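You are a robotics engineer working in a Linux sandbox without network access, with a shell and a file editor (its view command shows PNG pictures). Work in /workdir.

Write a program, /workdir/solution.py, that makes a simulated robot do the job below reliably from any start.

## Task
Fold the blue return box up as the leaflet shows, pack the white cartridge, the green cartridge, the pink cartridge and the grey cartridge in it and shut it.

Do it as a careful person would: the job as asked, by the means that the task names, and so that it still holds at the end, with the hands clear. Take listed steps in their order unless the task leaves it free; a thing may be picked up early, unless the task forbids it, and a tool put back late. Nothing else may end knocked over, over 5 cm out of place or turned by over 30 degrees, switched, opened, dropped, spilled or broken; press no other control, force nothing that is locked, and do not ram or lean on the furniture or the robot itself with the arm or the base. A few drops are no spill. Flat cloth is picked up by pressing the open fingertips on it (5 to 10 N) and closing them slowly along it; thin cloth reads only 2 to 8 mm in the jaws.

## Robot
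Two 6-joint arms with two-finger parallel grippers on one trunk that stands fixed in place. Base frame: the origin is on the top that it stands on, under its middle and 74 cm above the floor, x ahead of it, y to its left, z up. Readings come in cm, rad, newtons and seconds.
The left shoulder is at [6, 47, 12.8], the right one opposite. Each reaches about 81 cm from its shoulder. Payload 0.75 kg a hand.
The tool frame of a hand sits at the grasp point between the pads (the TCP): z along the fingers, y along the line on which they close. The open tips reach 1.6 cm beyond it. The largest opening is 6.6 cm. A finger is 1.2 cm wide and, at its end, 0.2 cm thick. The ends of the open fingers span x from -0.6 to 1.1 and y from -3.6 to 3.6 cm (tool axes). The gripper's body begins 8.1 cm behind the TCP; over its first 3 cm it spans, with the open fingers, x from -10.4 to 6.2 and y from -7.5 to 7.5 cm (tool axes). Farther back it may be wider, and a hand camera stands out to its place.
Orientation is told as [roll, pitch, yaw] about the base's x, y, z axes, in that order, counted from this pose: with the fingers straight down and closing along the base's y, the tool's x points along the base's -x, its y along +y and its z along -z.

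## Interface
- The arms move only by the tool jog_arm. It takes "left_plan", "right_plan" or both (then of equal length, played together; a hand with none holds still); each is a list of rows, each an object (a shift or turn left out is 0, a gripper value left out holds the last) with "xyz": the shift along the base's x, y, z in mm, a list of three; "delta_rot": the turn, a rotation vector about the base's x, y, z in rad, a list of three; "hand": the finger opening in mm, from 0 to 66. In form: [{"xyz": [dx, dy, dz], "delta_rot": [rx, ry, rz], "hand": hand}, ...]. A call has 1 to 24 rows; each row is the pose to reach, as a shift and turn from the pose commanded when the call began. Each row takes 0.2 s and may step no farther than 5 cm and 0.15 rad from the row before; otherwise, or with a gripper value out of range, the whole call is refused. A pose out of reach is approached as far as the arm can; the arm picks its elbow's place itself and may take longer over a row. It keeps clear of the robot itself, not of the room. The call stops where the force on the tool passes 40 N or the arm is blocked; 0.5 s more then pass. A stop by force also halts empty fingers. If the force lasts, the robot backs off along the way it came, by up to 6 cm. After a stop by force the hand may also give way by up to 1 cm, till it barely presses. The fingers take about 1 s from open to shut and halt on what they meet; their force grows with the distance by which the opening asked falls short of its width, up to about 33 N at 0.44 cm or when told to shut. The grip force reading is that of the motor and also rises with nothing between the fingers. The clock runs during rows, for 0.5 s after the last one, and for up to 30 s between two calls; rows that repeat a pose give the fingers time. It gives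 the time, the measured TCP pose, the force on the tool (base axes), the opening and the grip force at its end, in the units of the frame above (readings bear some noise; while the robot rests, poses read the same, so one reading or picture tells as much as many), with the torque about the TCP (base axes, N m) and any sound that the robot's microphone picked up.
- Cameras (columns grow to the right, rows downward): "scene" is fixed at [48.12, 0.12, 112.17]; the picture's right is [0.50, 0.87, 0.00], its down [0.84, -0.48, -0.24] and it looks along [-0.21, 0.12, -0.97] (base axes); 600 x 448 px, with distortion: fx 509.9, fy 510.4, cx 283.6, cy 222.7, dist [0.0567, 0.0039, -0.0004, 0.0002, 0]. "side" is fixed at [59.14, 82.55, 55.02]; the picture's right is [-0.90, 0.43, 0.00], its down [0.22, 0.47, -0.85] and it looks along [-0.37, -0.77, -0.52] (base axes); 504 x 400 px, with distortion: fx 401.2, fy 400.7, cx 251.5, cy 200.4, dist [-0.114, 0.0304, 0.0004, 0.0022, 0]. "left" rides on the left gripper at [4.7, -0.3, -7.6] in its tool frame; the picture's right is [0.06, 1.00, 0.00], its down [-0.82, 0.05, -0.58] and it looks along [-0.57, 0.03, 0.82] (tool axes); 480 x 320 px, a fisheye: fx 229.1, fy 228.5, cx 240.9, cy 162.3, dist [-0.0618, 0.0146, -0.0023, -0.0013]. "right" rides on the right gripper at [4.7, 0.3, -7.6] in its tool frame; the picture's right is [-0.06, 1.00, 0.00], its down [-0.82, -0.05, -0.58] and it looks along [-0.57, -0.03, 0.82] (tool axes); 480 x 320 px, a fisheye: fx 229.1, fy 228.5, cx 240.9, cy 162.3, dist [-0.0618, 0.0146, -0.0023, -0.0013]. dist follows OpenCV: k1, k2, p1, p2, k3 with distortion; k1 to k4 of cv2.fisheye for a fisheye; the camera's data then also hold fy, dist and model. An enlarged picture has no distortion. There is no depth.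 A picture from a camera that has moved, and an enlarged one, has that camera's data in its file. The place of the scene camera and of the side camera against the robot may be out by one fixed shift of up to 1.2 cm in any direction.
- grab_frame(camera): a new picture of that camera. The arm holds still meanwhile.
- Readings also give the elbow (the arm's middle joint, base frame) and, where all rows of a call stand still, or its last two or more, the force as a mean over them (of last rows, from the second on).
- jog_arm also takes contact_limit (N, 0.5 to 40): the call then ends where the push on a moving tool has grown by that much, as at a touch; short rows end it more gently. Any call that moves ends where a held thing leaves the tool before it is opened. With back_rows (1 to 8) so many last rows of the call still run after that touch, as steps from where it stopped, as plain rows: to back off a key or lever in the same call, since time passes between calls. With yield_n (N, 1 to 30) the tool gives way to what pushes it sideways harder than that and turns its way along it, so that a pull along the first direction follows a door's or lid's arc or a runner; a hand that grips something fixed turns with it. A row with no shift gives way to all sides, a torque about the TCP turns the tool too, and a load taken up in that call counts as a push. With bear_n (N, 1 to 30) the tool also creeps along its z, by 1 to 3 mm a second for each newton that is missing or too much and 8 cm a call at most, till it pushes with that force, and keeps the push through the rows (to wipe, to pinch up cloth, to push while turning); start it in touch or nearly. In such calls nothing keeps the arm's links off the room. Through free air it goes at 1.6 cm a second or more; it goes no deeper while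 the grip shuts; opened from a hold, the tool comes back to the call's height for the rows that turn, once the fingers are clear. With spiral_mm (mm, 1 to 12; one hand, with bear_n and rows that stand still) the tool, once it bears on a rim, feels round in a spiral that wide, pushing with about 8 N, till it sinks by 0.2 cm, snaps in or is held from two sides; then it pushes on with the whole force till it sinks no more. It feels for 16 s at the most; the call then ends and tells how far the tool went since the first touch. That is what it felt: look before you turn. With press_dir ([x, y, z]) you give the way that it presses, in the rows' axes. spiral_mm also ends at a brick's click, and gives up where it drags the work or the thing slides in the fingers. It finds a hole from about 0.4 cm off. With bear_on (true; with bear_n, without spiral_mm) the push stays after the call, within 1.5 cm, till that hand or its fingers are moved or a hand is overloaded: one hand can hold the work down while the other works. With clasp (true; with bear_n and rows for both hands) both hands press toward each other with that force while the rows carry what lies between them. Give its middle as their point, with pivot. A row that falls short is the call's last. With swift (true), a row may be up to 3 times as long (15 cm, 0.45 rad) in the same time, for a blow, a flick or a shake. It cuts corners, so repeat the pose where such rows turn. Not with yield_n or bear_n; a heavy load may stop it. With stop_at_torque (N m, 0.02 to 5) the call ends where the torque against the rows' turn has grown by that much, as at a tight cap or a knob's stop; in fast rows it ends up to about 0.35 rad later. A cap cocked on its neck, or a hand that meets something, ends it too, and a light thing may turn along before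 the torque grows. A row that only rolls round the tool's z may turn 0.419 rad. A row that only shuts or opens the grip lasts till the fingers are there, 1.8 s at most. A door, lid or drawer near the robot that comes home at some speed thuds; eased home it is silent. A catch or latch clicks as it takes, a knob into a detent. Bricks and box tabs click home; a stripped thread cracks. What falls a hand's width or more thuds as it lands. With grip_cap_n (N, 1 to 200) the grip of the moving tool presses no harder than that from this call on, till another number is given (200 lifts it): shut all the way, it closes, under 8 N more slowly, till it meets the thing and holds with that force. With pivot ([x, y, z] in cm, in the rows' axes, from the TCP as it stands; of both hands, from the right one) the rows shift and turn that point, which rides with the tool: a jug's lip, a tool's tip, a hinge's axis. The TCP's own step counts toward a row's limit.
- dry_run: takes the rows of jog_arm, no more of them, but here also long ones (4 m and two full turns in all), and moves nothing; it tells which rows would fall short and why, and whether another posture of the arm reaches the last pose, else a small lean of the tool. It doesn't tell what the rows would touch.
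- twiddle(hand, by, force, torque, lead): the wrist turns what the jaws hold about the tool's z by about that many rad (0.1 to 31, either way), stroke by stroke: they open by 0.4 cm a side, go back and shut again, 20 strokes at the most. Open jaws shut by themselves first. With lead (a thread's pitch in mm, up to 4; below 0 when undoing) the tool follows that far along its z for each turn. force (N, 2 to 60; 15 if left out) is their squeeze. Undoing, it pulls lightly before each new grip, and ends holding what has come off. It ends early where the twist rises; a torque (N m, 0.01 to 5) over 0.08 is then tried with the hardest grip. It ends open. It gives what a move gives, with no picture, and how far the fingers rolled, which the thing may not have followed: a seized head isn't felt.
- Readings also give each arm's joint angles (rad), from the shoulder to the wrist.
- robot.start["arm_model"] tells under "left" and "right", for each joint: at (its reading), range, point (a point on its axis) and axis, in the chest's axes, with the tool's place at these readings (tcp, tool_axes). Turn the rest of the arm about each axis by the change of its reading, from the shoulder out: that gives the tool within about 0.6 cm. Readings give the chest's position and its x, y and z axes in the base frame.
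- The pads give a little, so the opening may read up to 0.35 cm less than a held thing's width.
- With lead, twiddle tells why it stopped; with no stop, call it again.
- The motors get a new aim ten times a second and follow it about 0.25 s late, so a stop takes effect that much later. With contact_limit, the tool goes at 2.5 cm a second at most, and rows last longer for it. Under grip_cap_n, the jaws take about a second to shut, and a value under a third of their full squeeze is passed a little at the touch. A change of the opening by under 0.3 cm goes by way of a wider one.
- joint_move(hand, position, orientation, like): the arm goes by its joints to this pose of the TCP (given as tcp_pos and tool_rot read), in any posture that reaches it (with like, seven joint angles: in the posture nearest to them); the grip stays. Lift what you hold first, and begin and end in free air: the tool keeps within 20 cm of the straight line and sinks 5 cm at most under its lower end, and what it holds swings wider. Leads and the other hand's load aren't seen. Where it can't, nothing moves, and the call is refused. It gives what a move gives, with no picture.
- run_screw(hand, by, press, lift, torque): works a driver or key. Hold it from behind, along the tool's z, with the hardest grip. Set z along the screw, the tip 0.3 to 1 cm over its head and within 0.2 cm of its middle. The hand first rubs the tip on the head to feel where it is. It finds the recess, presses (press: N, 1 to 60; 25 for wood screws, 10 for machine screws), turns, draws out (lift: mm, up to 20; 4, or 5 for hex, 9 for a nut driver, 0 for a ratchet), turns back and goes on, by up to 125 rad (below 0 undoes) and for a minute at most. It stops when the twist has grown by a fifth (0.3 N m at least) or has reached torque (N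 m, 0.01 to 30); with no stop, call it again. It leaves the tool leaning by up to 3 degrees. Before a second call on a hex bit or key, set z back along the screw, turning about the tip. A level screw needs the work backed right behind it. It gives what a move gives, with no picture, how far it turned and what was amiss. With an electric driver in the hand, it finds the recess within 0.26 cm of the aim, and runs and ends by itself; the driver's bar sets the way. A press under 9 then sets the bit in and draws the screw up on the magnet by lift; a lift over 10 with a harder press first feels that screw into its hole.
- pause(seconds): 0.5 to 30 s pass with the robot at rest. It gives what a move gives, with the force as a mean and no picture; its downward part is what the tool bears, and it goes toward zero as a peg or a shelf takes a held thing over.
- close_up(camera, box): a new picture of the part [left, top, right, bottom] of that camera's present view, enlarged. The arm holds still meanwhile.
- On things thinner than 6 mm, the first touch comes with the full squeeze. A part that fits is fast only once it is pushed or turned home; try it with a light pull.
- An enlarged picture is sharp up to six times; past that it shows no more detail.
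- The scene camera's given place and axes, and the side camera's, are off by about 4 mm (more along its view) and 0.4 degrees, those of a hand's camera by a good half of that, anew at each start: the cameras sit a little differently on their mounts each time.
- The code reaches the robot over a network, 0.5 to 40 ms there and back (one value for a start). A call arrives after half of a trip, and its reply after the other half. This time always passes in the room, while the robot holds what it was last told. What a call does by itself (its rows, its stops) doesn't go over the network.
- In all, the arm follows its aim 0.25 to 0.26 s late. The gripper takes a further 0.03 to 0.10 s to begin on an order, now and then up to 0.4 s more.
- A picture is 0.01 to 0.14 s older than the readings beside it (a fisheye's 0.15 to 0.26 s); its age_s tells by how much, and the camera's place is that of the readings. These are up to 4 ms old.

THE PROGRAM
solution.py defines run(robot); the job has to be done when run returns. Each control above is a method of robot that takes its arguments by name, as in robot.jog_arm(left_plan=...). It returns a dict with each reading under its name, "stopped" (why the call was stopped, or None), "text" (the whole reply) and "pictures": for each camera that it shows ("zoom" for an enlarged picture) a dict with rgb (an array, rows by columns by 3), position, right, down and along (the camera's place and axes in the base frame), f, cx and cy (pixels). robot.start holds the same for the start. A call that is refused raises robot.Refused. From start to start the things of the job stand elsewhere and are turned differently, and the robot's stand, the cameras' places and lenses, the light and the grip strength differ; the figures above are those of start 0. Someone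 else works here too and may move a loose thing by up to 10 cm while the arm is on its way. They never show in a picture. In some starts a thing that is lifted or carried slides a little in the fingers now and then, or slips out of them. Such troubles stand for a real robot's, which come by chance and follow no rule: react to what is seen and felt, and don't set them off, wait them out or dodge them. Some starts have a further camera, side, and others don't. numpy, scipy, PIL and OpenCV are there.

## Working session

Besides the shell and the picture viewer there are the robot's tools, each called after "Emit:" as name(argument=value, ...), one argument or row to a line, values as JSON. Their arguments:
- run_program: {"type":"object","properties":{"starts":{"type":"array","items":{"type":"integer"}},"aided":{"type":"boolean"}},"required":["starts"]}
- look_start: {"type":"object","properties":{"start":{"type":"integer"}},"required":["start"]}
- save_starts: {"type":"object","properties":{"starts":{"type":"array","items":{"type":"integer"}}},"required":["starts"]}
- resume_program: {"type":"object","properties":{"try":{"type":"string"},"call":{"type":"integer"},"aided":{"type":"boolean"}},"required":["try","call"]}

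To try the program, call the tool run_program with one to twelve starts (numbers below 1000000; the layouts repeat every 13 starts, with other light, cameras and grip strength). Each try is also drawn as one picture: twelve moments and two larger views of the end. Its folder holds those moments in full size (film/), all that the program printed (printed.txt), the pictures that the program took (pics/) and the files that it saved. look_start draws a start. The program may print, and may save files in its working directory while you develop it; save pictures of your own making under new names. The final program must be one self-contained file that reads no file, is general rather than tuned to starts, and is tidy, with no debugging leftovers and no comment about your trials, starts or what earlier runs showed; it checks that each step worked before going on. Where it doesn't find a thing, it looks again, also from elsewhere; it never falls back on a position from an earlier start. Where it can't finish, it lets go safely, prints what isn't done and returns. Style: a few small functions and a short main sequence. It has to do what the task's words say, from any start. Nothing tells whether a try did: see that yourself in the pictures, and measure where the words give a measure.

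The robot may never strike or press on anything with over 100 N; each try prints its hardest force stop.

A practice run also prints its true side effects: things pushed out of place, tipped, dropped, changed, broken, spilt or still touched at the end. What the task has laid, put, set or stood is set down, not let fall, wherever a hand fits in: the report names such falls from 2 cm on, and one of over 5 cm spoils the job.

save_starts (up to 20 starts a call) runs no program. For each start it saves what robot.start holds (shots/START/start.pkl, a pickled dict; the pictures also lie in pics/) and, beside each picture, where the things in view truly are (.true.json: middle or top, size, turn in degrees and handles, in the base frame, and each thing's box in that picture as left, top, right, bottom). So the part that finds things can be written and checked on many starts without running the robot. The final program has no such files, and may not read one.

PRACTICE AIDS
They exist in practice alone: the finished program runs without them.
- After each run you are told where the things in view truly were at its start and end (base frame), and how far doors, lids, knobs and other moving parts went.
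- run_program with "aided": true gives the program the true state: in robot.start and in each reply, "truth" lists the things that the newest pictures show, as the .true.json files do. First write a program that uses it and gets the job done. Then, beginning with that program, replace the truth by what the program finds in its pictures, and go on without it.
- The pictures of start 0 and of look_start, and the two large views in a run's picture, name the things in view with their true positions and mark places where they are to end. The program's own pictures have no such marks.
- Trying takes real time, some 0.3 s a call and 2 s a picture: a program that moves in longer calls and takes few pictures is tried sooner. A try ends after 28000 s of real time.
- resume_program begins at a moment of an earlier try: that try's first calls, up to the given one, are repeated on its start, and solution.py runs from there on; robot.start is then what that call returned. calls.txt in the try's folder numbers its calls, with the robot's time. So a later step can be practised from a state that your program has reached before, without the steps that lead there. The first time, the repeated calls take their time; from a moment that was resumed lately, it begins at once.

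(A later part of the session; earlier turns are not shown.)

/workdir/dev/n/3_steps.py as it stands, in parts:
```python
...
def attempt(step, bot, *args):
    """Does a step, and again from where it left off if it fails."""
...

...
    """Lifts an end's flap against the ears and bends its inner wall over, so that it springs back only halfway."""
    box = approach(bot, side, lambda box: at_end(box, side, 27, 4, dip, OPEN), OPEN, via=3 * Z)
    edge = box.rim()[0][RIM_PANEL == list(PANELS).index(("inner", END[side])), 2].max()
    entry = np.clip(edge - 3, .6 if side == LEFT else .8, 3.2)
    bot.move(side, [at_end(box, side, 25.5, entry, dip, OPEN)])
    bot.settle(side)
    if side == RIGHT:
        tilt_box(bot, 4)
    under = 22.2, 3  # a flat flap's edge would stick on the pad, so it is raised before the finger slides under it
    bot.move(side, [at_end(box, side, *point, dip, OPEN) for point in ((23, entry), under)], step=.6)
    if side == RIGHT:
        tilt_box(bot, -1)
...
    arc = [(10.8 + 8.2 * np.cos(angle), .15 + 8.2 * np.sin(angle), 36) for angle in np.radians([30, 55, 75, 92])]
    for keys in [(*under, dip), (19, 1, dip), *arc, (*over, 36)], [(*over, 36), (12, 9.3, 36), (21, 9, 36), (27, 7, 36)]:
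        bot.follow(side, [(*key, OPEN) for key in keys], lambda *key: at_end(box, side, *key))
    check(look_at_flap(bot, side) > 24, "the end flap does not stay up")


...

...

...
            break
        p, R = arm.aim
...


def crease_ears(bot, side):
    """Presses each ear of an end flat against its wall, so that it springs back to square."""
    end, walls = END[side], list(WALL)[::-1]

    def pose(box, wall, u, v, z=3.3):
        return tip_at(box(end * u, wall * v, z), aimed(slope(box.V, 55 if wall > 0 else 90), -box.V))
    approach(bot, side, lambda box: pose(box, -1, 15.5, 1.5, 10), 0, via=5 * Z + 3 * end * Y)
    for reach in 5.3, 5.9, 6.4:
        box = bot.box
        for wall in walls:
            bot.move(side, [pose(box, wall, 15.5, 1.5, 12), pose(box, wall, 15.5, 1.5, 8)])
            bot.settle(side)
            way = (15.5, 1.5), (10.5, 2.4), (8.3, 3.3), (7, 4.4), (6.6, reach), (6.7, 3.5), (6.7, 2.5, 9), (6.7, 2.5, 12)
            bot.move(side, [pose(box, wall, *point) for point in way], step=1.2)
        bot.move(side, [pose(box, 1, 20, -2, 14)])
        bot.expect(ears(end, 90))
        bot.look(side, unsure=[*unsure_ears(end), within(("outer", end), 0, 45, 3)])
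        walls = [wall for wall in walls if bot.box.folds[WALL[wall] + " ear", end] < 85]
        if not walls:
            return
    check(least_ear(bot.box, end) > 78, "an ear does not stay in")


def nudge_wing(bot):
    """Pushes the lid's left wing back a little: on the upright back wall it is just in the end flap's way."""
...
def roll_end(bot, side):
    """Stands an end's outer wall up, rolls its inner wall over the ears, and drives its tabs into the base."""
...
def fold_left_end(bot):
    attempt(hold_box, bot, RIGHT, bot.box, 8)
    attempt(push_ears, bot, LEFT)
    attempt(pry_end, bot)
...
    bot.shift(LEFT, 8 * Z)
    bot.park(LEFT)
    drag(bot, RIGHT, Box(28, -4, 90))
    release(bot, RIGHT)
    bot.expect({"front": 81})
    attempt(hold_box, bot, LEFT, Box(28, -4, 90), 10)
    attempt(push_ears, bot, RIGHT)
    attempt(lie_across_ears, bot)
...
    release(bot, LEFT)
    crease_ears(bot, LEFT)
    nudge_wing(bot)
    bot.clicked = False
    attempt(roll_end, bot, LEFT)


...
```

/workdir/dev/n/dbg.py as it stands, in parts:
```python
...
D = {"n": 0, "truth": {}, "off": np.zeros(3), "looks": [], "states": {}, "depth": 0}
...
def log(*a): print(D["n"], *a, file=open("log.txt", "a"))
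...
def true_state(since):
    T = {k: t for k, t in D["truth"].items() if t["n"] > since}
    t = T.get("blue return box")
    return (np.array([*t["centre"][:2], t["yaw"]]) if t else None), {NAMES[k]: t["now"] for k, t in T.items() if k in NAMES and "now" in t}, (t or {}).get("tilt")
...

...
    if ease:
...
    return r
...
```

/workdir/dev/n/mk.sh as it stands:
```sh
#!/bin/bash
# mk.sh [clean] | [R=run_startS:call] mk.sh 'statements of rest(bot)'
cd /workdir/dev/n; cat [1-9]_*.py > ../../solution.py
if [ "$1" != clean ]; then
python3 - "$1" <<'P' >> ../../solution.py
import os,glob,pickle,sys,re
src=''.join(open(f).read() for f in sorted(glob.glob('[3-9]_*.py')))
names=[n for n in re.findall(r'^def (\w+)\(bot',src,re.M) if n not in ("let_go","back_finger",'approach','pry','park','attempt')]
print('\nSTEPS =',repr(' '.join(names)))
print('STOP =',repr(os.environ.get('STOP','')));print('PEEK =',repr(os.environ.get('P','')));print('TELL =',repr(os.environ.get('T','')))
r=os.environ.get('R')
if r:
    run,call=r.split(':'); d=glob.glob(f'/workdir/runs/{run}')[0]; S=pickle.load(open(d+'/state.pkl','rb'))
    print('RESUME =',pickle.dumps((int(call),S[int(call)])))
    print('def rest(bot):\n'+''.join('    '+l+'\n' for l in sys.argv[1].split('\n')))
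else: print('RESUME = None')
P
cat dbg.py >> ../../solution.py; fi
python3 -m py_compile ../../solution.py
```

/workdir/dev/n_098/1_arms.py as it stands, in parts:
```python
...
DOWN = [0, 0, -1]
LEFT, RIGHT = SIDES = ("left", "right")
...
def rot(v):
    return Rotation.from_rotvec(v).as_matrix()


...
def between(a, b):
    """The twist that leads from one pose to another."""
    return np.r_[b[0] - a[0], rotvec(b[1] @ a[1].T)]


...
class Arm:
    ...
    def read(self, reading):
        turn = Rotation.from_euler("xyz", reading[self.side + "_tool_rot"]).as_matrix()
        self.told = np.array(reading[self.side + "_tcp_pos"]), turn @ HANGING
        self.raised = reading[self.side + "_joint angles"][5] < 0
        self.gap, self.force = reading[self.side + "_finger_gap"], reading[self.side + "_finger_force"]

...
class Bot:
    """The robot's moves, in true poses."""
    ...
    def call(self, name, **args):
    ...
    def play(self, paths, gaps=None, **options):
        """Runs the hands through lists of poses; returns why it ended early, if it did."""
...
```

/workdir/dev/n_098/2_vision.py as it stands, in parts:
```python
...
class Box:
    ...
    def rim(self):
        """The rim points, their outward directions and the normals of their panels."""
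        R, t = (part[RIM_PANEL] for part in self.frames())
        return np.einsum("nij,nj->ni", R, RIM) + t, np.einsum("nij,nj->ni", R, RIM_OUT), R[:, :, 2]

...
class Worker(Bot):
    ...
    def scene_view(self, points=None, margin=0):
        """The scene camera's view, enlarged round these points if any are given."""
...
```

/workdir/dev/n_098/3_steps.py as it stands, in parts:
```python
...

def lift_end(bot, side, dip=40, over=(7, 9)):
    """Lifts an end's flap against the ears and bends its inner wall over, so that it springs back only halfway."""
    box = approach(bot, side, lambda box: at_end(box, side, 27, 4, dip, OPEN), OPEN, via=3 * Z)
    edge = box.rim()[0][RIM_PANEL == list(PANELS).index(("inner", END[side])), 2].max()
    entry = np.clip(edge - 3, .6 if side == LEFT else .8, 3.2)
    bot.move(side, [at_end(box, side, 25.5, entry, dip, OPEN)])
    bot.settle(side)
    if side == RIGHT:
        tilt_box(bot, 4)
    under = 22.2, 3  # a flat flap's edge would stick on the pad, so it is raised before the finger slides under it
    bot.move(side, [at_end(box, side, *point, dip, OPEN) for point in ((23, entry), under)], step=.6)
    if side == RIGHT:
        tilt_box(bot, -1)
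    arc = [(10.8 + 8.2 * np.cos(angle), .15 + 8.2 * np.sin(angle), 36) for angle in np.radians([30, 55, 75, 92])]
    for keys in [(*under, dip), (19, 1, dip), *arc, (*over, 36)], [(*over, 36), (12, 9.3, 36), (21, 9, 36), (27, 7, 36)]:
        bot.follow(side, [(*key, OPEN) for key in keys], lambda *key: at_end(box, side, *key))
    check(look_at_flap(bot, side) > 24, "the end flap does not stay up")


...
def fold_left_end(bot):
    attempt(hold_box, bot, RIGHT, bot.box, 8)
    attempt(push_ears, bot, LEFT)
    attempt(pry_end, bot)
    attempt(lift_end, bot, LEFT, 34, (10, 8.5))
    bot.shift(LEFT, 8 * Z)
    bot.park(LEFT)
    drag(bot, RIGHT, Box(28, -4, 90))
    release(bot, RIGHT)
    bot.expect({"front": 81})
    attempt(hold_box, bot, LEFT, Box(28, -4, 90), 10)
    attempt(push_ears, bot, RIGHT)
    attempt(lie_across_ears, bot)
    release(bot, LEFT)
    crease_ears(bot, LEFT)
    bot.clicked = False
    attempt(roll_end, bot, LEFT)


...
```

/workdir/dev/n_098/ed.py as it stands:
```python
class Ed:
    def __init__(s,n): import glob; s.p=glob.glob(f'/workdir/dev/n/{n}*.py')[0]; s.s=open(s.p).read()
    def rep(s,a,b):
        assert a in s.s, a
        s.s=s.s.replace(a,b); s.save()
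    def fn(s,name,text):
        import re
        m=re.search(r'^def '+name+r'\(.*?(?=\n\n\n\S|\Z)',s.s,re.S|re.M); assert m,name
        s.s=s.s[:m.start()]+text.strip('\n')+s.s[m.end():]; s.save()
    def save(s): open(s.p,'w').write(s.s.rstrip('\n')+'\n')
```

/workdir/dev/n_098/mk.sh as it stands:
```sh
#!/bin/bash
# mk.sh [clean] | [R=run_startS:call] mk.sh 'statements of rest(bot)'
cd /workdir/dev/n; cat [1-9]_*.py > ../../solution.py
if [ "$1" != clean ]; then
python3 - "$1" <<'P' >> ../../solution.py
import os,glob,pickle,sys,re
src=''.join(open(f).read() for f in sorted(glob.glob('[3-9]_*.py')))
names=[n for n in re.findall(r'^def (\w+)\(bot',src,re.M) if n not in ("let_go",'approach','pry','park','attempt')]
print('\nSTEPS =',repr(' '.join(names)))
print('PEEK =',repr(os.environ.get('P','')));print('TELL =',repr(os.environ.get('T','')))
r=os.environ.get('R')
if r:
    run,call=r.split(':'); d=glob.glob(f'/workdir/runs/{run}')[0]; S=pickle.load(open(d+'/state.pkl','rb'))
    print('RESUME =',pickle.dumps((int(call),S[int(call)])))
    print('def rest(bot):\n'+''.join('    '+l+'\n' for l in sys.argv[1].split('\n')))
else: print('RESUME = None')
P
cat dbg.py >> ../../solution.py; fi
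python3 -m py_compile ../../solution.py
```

```bash
cd /workdir/dev/n
python3 - <<'E'
from ed import Ed
e=Ed('3_')
e.rep('''def crease_ears(bot, side):''','''def ease_back_wall(bot):
    """Pulled home, the back wall leans in over the end flap's way: the right hand, still pressing, lets it out a little."""
    arm, box = bot.arms[RIGHT], bot.box

    def front_finger():
        p, R = arm.pose
        return (p - 3.3 * R[:, 1] * np.sign(R[:, 1] @ box.V)) @ box.R
    start = front_finger()
    for _ in range(10):
        _, back, up = front_finger() - start
        if back > .35 and up < .06:
            break
        p, R = arm.aim
        pose = p + .1 * (back < .35) * box.V, rot(.017 * (up > .06) * box.U) @ R
        bot.play({RIGHT: [pose] * 3}, bear_n=7, press_dir=DOWN, bear_on=True)


def crease_ears(bot, side):''')
e.rep('''    attempt(lie_across_ears, bot)
''','''    attempt(lie_across_ears, bot)
    ease_back_wall(bot)
''')
e.rep("def lift_end(bot, side, dip=40, over=(7, 9)):","def lift_end(bot, side, dip=40):")
e.rep("    arc = [(10.8","    over = (10, 8.5) if side == LEFT else (7, 9)\n    arc = [(10.8")
e.rep("attempt(lift_end, bot, LEFT, 34, (10, 8.5))","attempt(lift_end, bot, LEFT, 34)")
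s=open('dbg.py').read()
s+='''
_play3 = Bot.play
def play3(s, paths, *a, **k):
    ease = D.get("step", "").startswith("ease")
    if ease and "e0" not in D: D["e0"] = s.arms[RIGHT].pose
    r = _play3(s, paths, *a, **k)
    if ease:
        n0 = D["n"]; s.call("grab_frame", camera="scene"); place, folds, tilt = true_state(n0); t = between(D["e0"], s.arms[RIGHT].pose)
        if "back" not in folds: s.scene_view(s.box.rim()[0], 7); place, folds, tilt = true_state(n0)
        log("  ease", (t[:3] @ s.box.R).round(2), "roll", np.degrees(t[3:] @ s.box.U).round(1), "FB", folds.get("front"), folds.get("back"))
    return r
Bot.play = play3
'''
open('dbg.py','w').write(s)
E
T="roll_end['left'] lift_end['left']" R=099_start58:312 ./mk.sh "$(cat <<'E'
ease_back_wall(bot)
nudge_wing(bot)
bot.clicked = False
roll_end(bot, LEFT)
E
)"
```

```text
(no output)
```

Emit:
resume_program(
  try="099_start58",
  call=312,
  aided=true,
)

```text
start 58: the program ran to its end; ended at 515 s after 137 calls; force stops 0; side effects: filter box left front ear is still touched; filter box left back ear is still touched; picture: runs/103_start58/film.png
truly, at the start (base frame, cm): blue return box middle [26.6, -2.1, 0.2], turned 98.0 degrees; white cartridge middle [36.8, 40.4, 1.5], turned 115.0 degrees; blue return box inside top [26.2, -2.2, 0.3], turned 98.0 degrees; green cartridge middle [30.6, 37.9, 1.5], turned 109.0 degrees; pink cartridge middle [24.4, 35.3, 1.5], turned 115.0 degrees; grey cartridge middle [18.2, 32.8, 1.5], turned 109.0 degrees; small filter tray middle [27.5, 36.6, 0.6], turned 112.0 degrees; blue return box left inner wall middle [29.6, -22.8, 0.2], turned to 0.0 degrees (shut 90.0, open 0.0); blue return box left wall top middle [29.1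, -19.4, 0.2], turned to 0.0 degrees (shut 90.0, open 0.0); blue return box left outer wall middle [28.6, -16.0, 0.2], turned to 0.0 degrees (shut 90.0, open 0.0); blue return box left front ear middle [38.1, -14.1, 0.2], turned to -0.0 degrees (shut 90.0, open 0.0); blue return box right inner wall middle [23.6, 18.6, 0.2], turned to 0.0 degrees (shut 90.0, open 0.0); blue return box left back ear middle [18.9, -16.8, 0.2], turned to 0.0 degrees (shut 90.0, open 0.0); blue return box right wall top middle [24.1, 15.2, 0.2], turned to 0.0 degrees (shut 90.0, open 0.0); blue return box right front ear middle [34.3, 12.6, 0.2], turned to -0.0 degrees (shut 90.0, open 0.0); blue return box right outer wall middle [24.6, 11.7, 0.2], turned to 0.0 degrees (shut 90.0, open 0.0)
truly, at the end (base frame, cm): blue return box middle [29.2, -3.2, 0.9], turned 86.0 degrees; white cartridge middle [36.8, 40.4, 1.5], turned 115.0 degrees; blue return box inside top [28.8, -3.2, 1.1], turned 86.0 degrees; green cartridge middle [30.6, 37.9, 1.5], turned 109.0 degrees; pink cartridge middle [24.4, 35.3, 1.5], turned 115.0 degrees; grey cartridge middle [18.2, 32.8, 1.5], turned 109.0 degrees; blue return box left front ear middle [32.2, -15.1, 3.1], turned to 70.5 degrees (shut 90.0, open 0.0); blue return box left back ear middle [24.7, -14.6, 3.1], turned to 72.3 degrees (shut 90.0, open 0.0); blue return box left outer wall middle [28.3, -17.2, 0.2], turned to 4.2 degrees (shut 90.0, open 0.0); blue return box left wall top middle [28.0, -20.7, 0.2], turned to -0.0 degrees (shut 90.0, open 0.0); blue return box left lid wing middle [21.9, -15.7, 13.0], turned to 1.2 degrees (shut 90.0, open 0.0); blue return box right wall top middle [30.2, 11.0, 7.2], turned to 43.7 degrees (shut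 90.0, open 0.0); blue return box left inner wall middle [27.8, -24.1, 0.2], turned to 0.0 degrees (shut 90.0, open 0.0); blue return box front wall middle [35.8, -3.9, 4.0], turned to 90.7 degrees (shut 90.0, open 0.0); blue return box right inner wall middle [30.0, 8.0, 8.4], turned to 66.1 degrees (shut 90.0, open 0.0); blue return box right outer wall middle [30.1, 9.3, 4.3], turned to 51.3 degrees (shut 90.0, open 0.0)
truly, parts that move: blue return box left inner wall turns from 90 (shut) to 0 (open) degrees: 0 at the start, 0 to 0.1 on the way, 0 at the end; blue return box left wall top turns from 90 (shut) to 0 (open) degrees: 0 at the start, -0.1 to 0 on the way, -0 at the end; blue return box left outer wall turns from 90 (shut) to 0 (open) degrees: 0 at the start, 0 to 4.3 on the way, 4.2 at the end; blue return box left front ear turns from 90 (shut) to 0 (open) degrees: -0 at the start, -0 to 72.1 on the way, 70.5 at the end; blue return box right inner wall turns from 90 (shut) to 0 (open) degrees: 0 at the start, 0 to 112.7 on the way, 66.1 at the end; blue return box left back ear turns from 90 (shut) to 0 (open) degrees: 0 at the start, 0 to 78.2 on the way, 72.3 at the end; blue return box right wall top turns from 90 (shut) to 0 (open) degrees: 0 at the start, 0 to 77 on the way, 43.7 at the end; blue return box right front ear turns from 90 (shut) to 0 (open) degrees: -0 at the start, -0 to 90.6 on the way, 87.9 at the end
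FAILED 449  the end wall springs open
calls 449
```

```bash
cd /workdir/dev/n; ./lg.sh 103_start58 | sed -E 's/tell//; s/ l tip//; s/ wL.*//; s/ f [0-9.]+//; s/gap [0-9.]+//' | cut -c1-125 | head -50
```

```text
313 >> ease_back_wall[] t 426
316 ease [-0.04 -0.01 0.02] roll -0.1 FB 88.6 None
319 ease [-0.08 0.04 -0.01] roll 0.1 FB 89.6 None
322 ease [-0.11 0.03 0] roll 0.0 FB 89.4 None
325 ease [-0.12 0.05 -0.01] roll 0.1 FB 89.6 None
328 ease [-0.13 0.08 0.01] roll 0.1 FB 89.6 None
331 ease [-0.15 0.12 -0] roll 0.1 FB 89.8 None
334 ease [-0.18 0.14 -0] roll 0.1 FB 89.9 None
337 ease [-0.19 0.16 -0] roll 0.1 FB 89.9 None
340 ease [-0.17 0.19 -0.01] roll 0.1 FB 90.0 None
343 ease [-0.19 0.25 -0.01] roll 0.1 FB 90.1 None
343 >> nudge_wing[] t 438
349 >> roll_end['left'] t 446
349 >> lift_end['left'] t 446
351 look [28.5 -4.2 87.4] be+=106 B=90/92 L=2 fe+=86 F=90/91 i+=7/11 o+=9 t+=5/1 be-=67/76 fe-=75/63
365  [20.1 -0.6 5.3] F [-1 0 -9]  [-0.1 0.1 -0.3] oti 45/1/11 FB -/-
368  [17 -0.5 3.7] F [-7 8 4]  [-0.1 0.1 -0.3] oti 57/1/11 FB -/-
371  [13.7 -0.5 9] F [2 2 -8]  [-0.1 0.1 -0.3] oti 79/3/14 FB -/-
374  [8.8 -0.7 10.9] F [-7 12 1]  [-0.1 0.1 -0.3] oti 88/4/14 FB -/-
377  [8.3 -0.7 10.9] F [-6 11 4]  tilt 1 [-0.1 -0 -0.3] oti 90/7/16 FB -/-
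380  [24.8 -0.8 9.7] F [9 -5 -4]  [-0.1 -0 -0.3] oti -/1/11 FB 91/92
380 >> look_at_flap['left'] t 470
383 look l [28.5 -4.2 86.9] L=0 i+=5/11 o+=49 t+=3/1
388  [24.2 -0.5 6.1] F [2 0 5]  [-0 0 0] oti 47/1/11 FB 91/-
394 look l [28.4 -4.1 86.9] o+=49/47
397  [18.4 -0.4 5.9] F [-9 6 3]  [-0 -0 0.1] oti 51/1/11 FB -/-
400  [14.8 -0.6 5.8] F [-6 8 3]  [-0 -0 0.1] oti 73/1/11 FB -/-
403  [12.6 -0.6 6.1] F [-7 11 4]  [-0 -0 0.1] oti 87/3/13 FB -/-
406  [10.3 -0.9 6.2] F [-5 13 5]  [0.1 -0.1 -0.9] oti 90/31/26 FB -/-
409  [9.7 -0.9 5.4] F [-6 12 5]  [0.1 -0.1 -0.9] oti 90/66/29 FB -/-
412  [9.9 -0.8 5.4] F [-2 3 5]  [0.1 -0.1 -0.9] oti 89/73/42 FB -/-
415  [10.1 -0.7 4.6] F [-8 12 2]  [0.1 -0.1 -0.9] oti 89/74/63 FB -/-
418  [10 -0.6 3.5] F [-8 12 1]  [0.1 -0.1 -0.9] oti 89/75/75 FB -/-
421  [10.3 -0.6 3] F [-8 15 0]  [0.1 -0.1 -0.9] oti 88/77/82 FB -/-
424  [10.8 -0.6 2.4] F [-9 14 1]  [0.1 -0.1 -0.9] oti 89/77/93 FB -/-
427  [10.7 -0.3 2.2] F [10 -26 1]  [-0.1 0.2 0.1] oti 89/76/94 FB -/-
430  [11 -0.5 2.5] F [7 -14 4]  tilt 1 [-0 0.3 -0.9] oti 90/67/113 FB -/-
430 grip 0.0 [11 -0.5 2.5] F [7 -14 4] 
433  [11 -0.5 2.5] F [7 -15 2]  tilt 1 [-0 0.3 -0.9] oti 90/67/113 FB -/-
433 grip 0 [11 -0.5 2.5] F [7 -15 2] 
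436  [11 -0.7 1.9] F [1 -2 19]  [0.1 0.3 -0.9] oti 90/68/112 FB -/-
436 bear 18 [11 -0.7 1.9] F [1 -2 19] 
440  [11 -0.9 2.5] F [-2 3 -0]  tilt 2 [0.1 0.4 -0.9] oti 90/67/99 FB -/-
440 grip 4.26 [11 -0.9 2.5] F [-2 3 -0] 
443  [11.3 -0.7 9.2] F [10 -16 1]  tilt 4 [-0 0.7 -0.9] oti 54/44/67 FB -/-
446  [22.8 -0.4 10.1] F [0 -2 5]  tilt 4 [-0 0.7 -0.9] oti 51/44/66 FB 91/-
446 >> look_at_flap['left', '.'] t 514
449 look l [28.4 -4.8 86.2] err [-0 -1.4 0.2] tilt 4 L=-0 i+=14/66 o+=54/51 t+=14/44 be-=67/72 fe-=75/70 o-=/4
449 FAILED roll_end the end wall springs open
```

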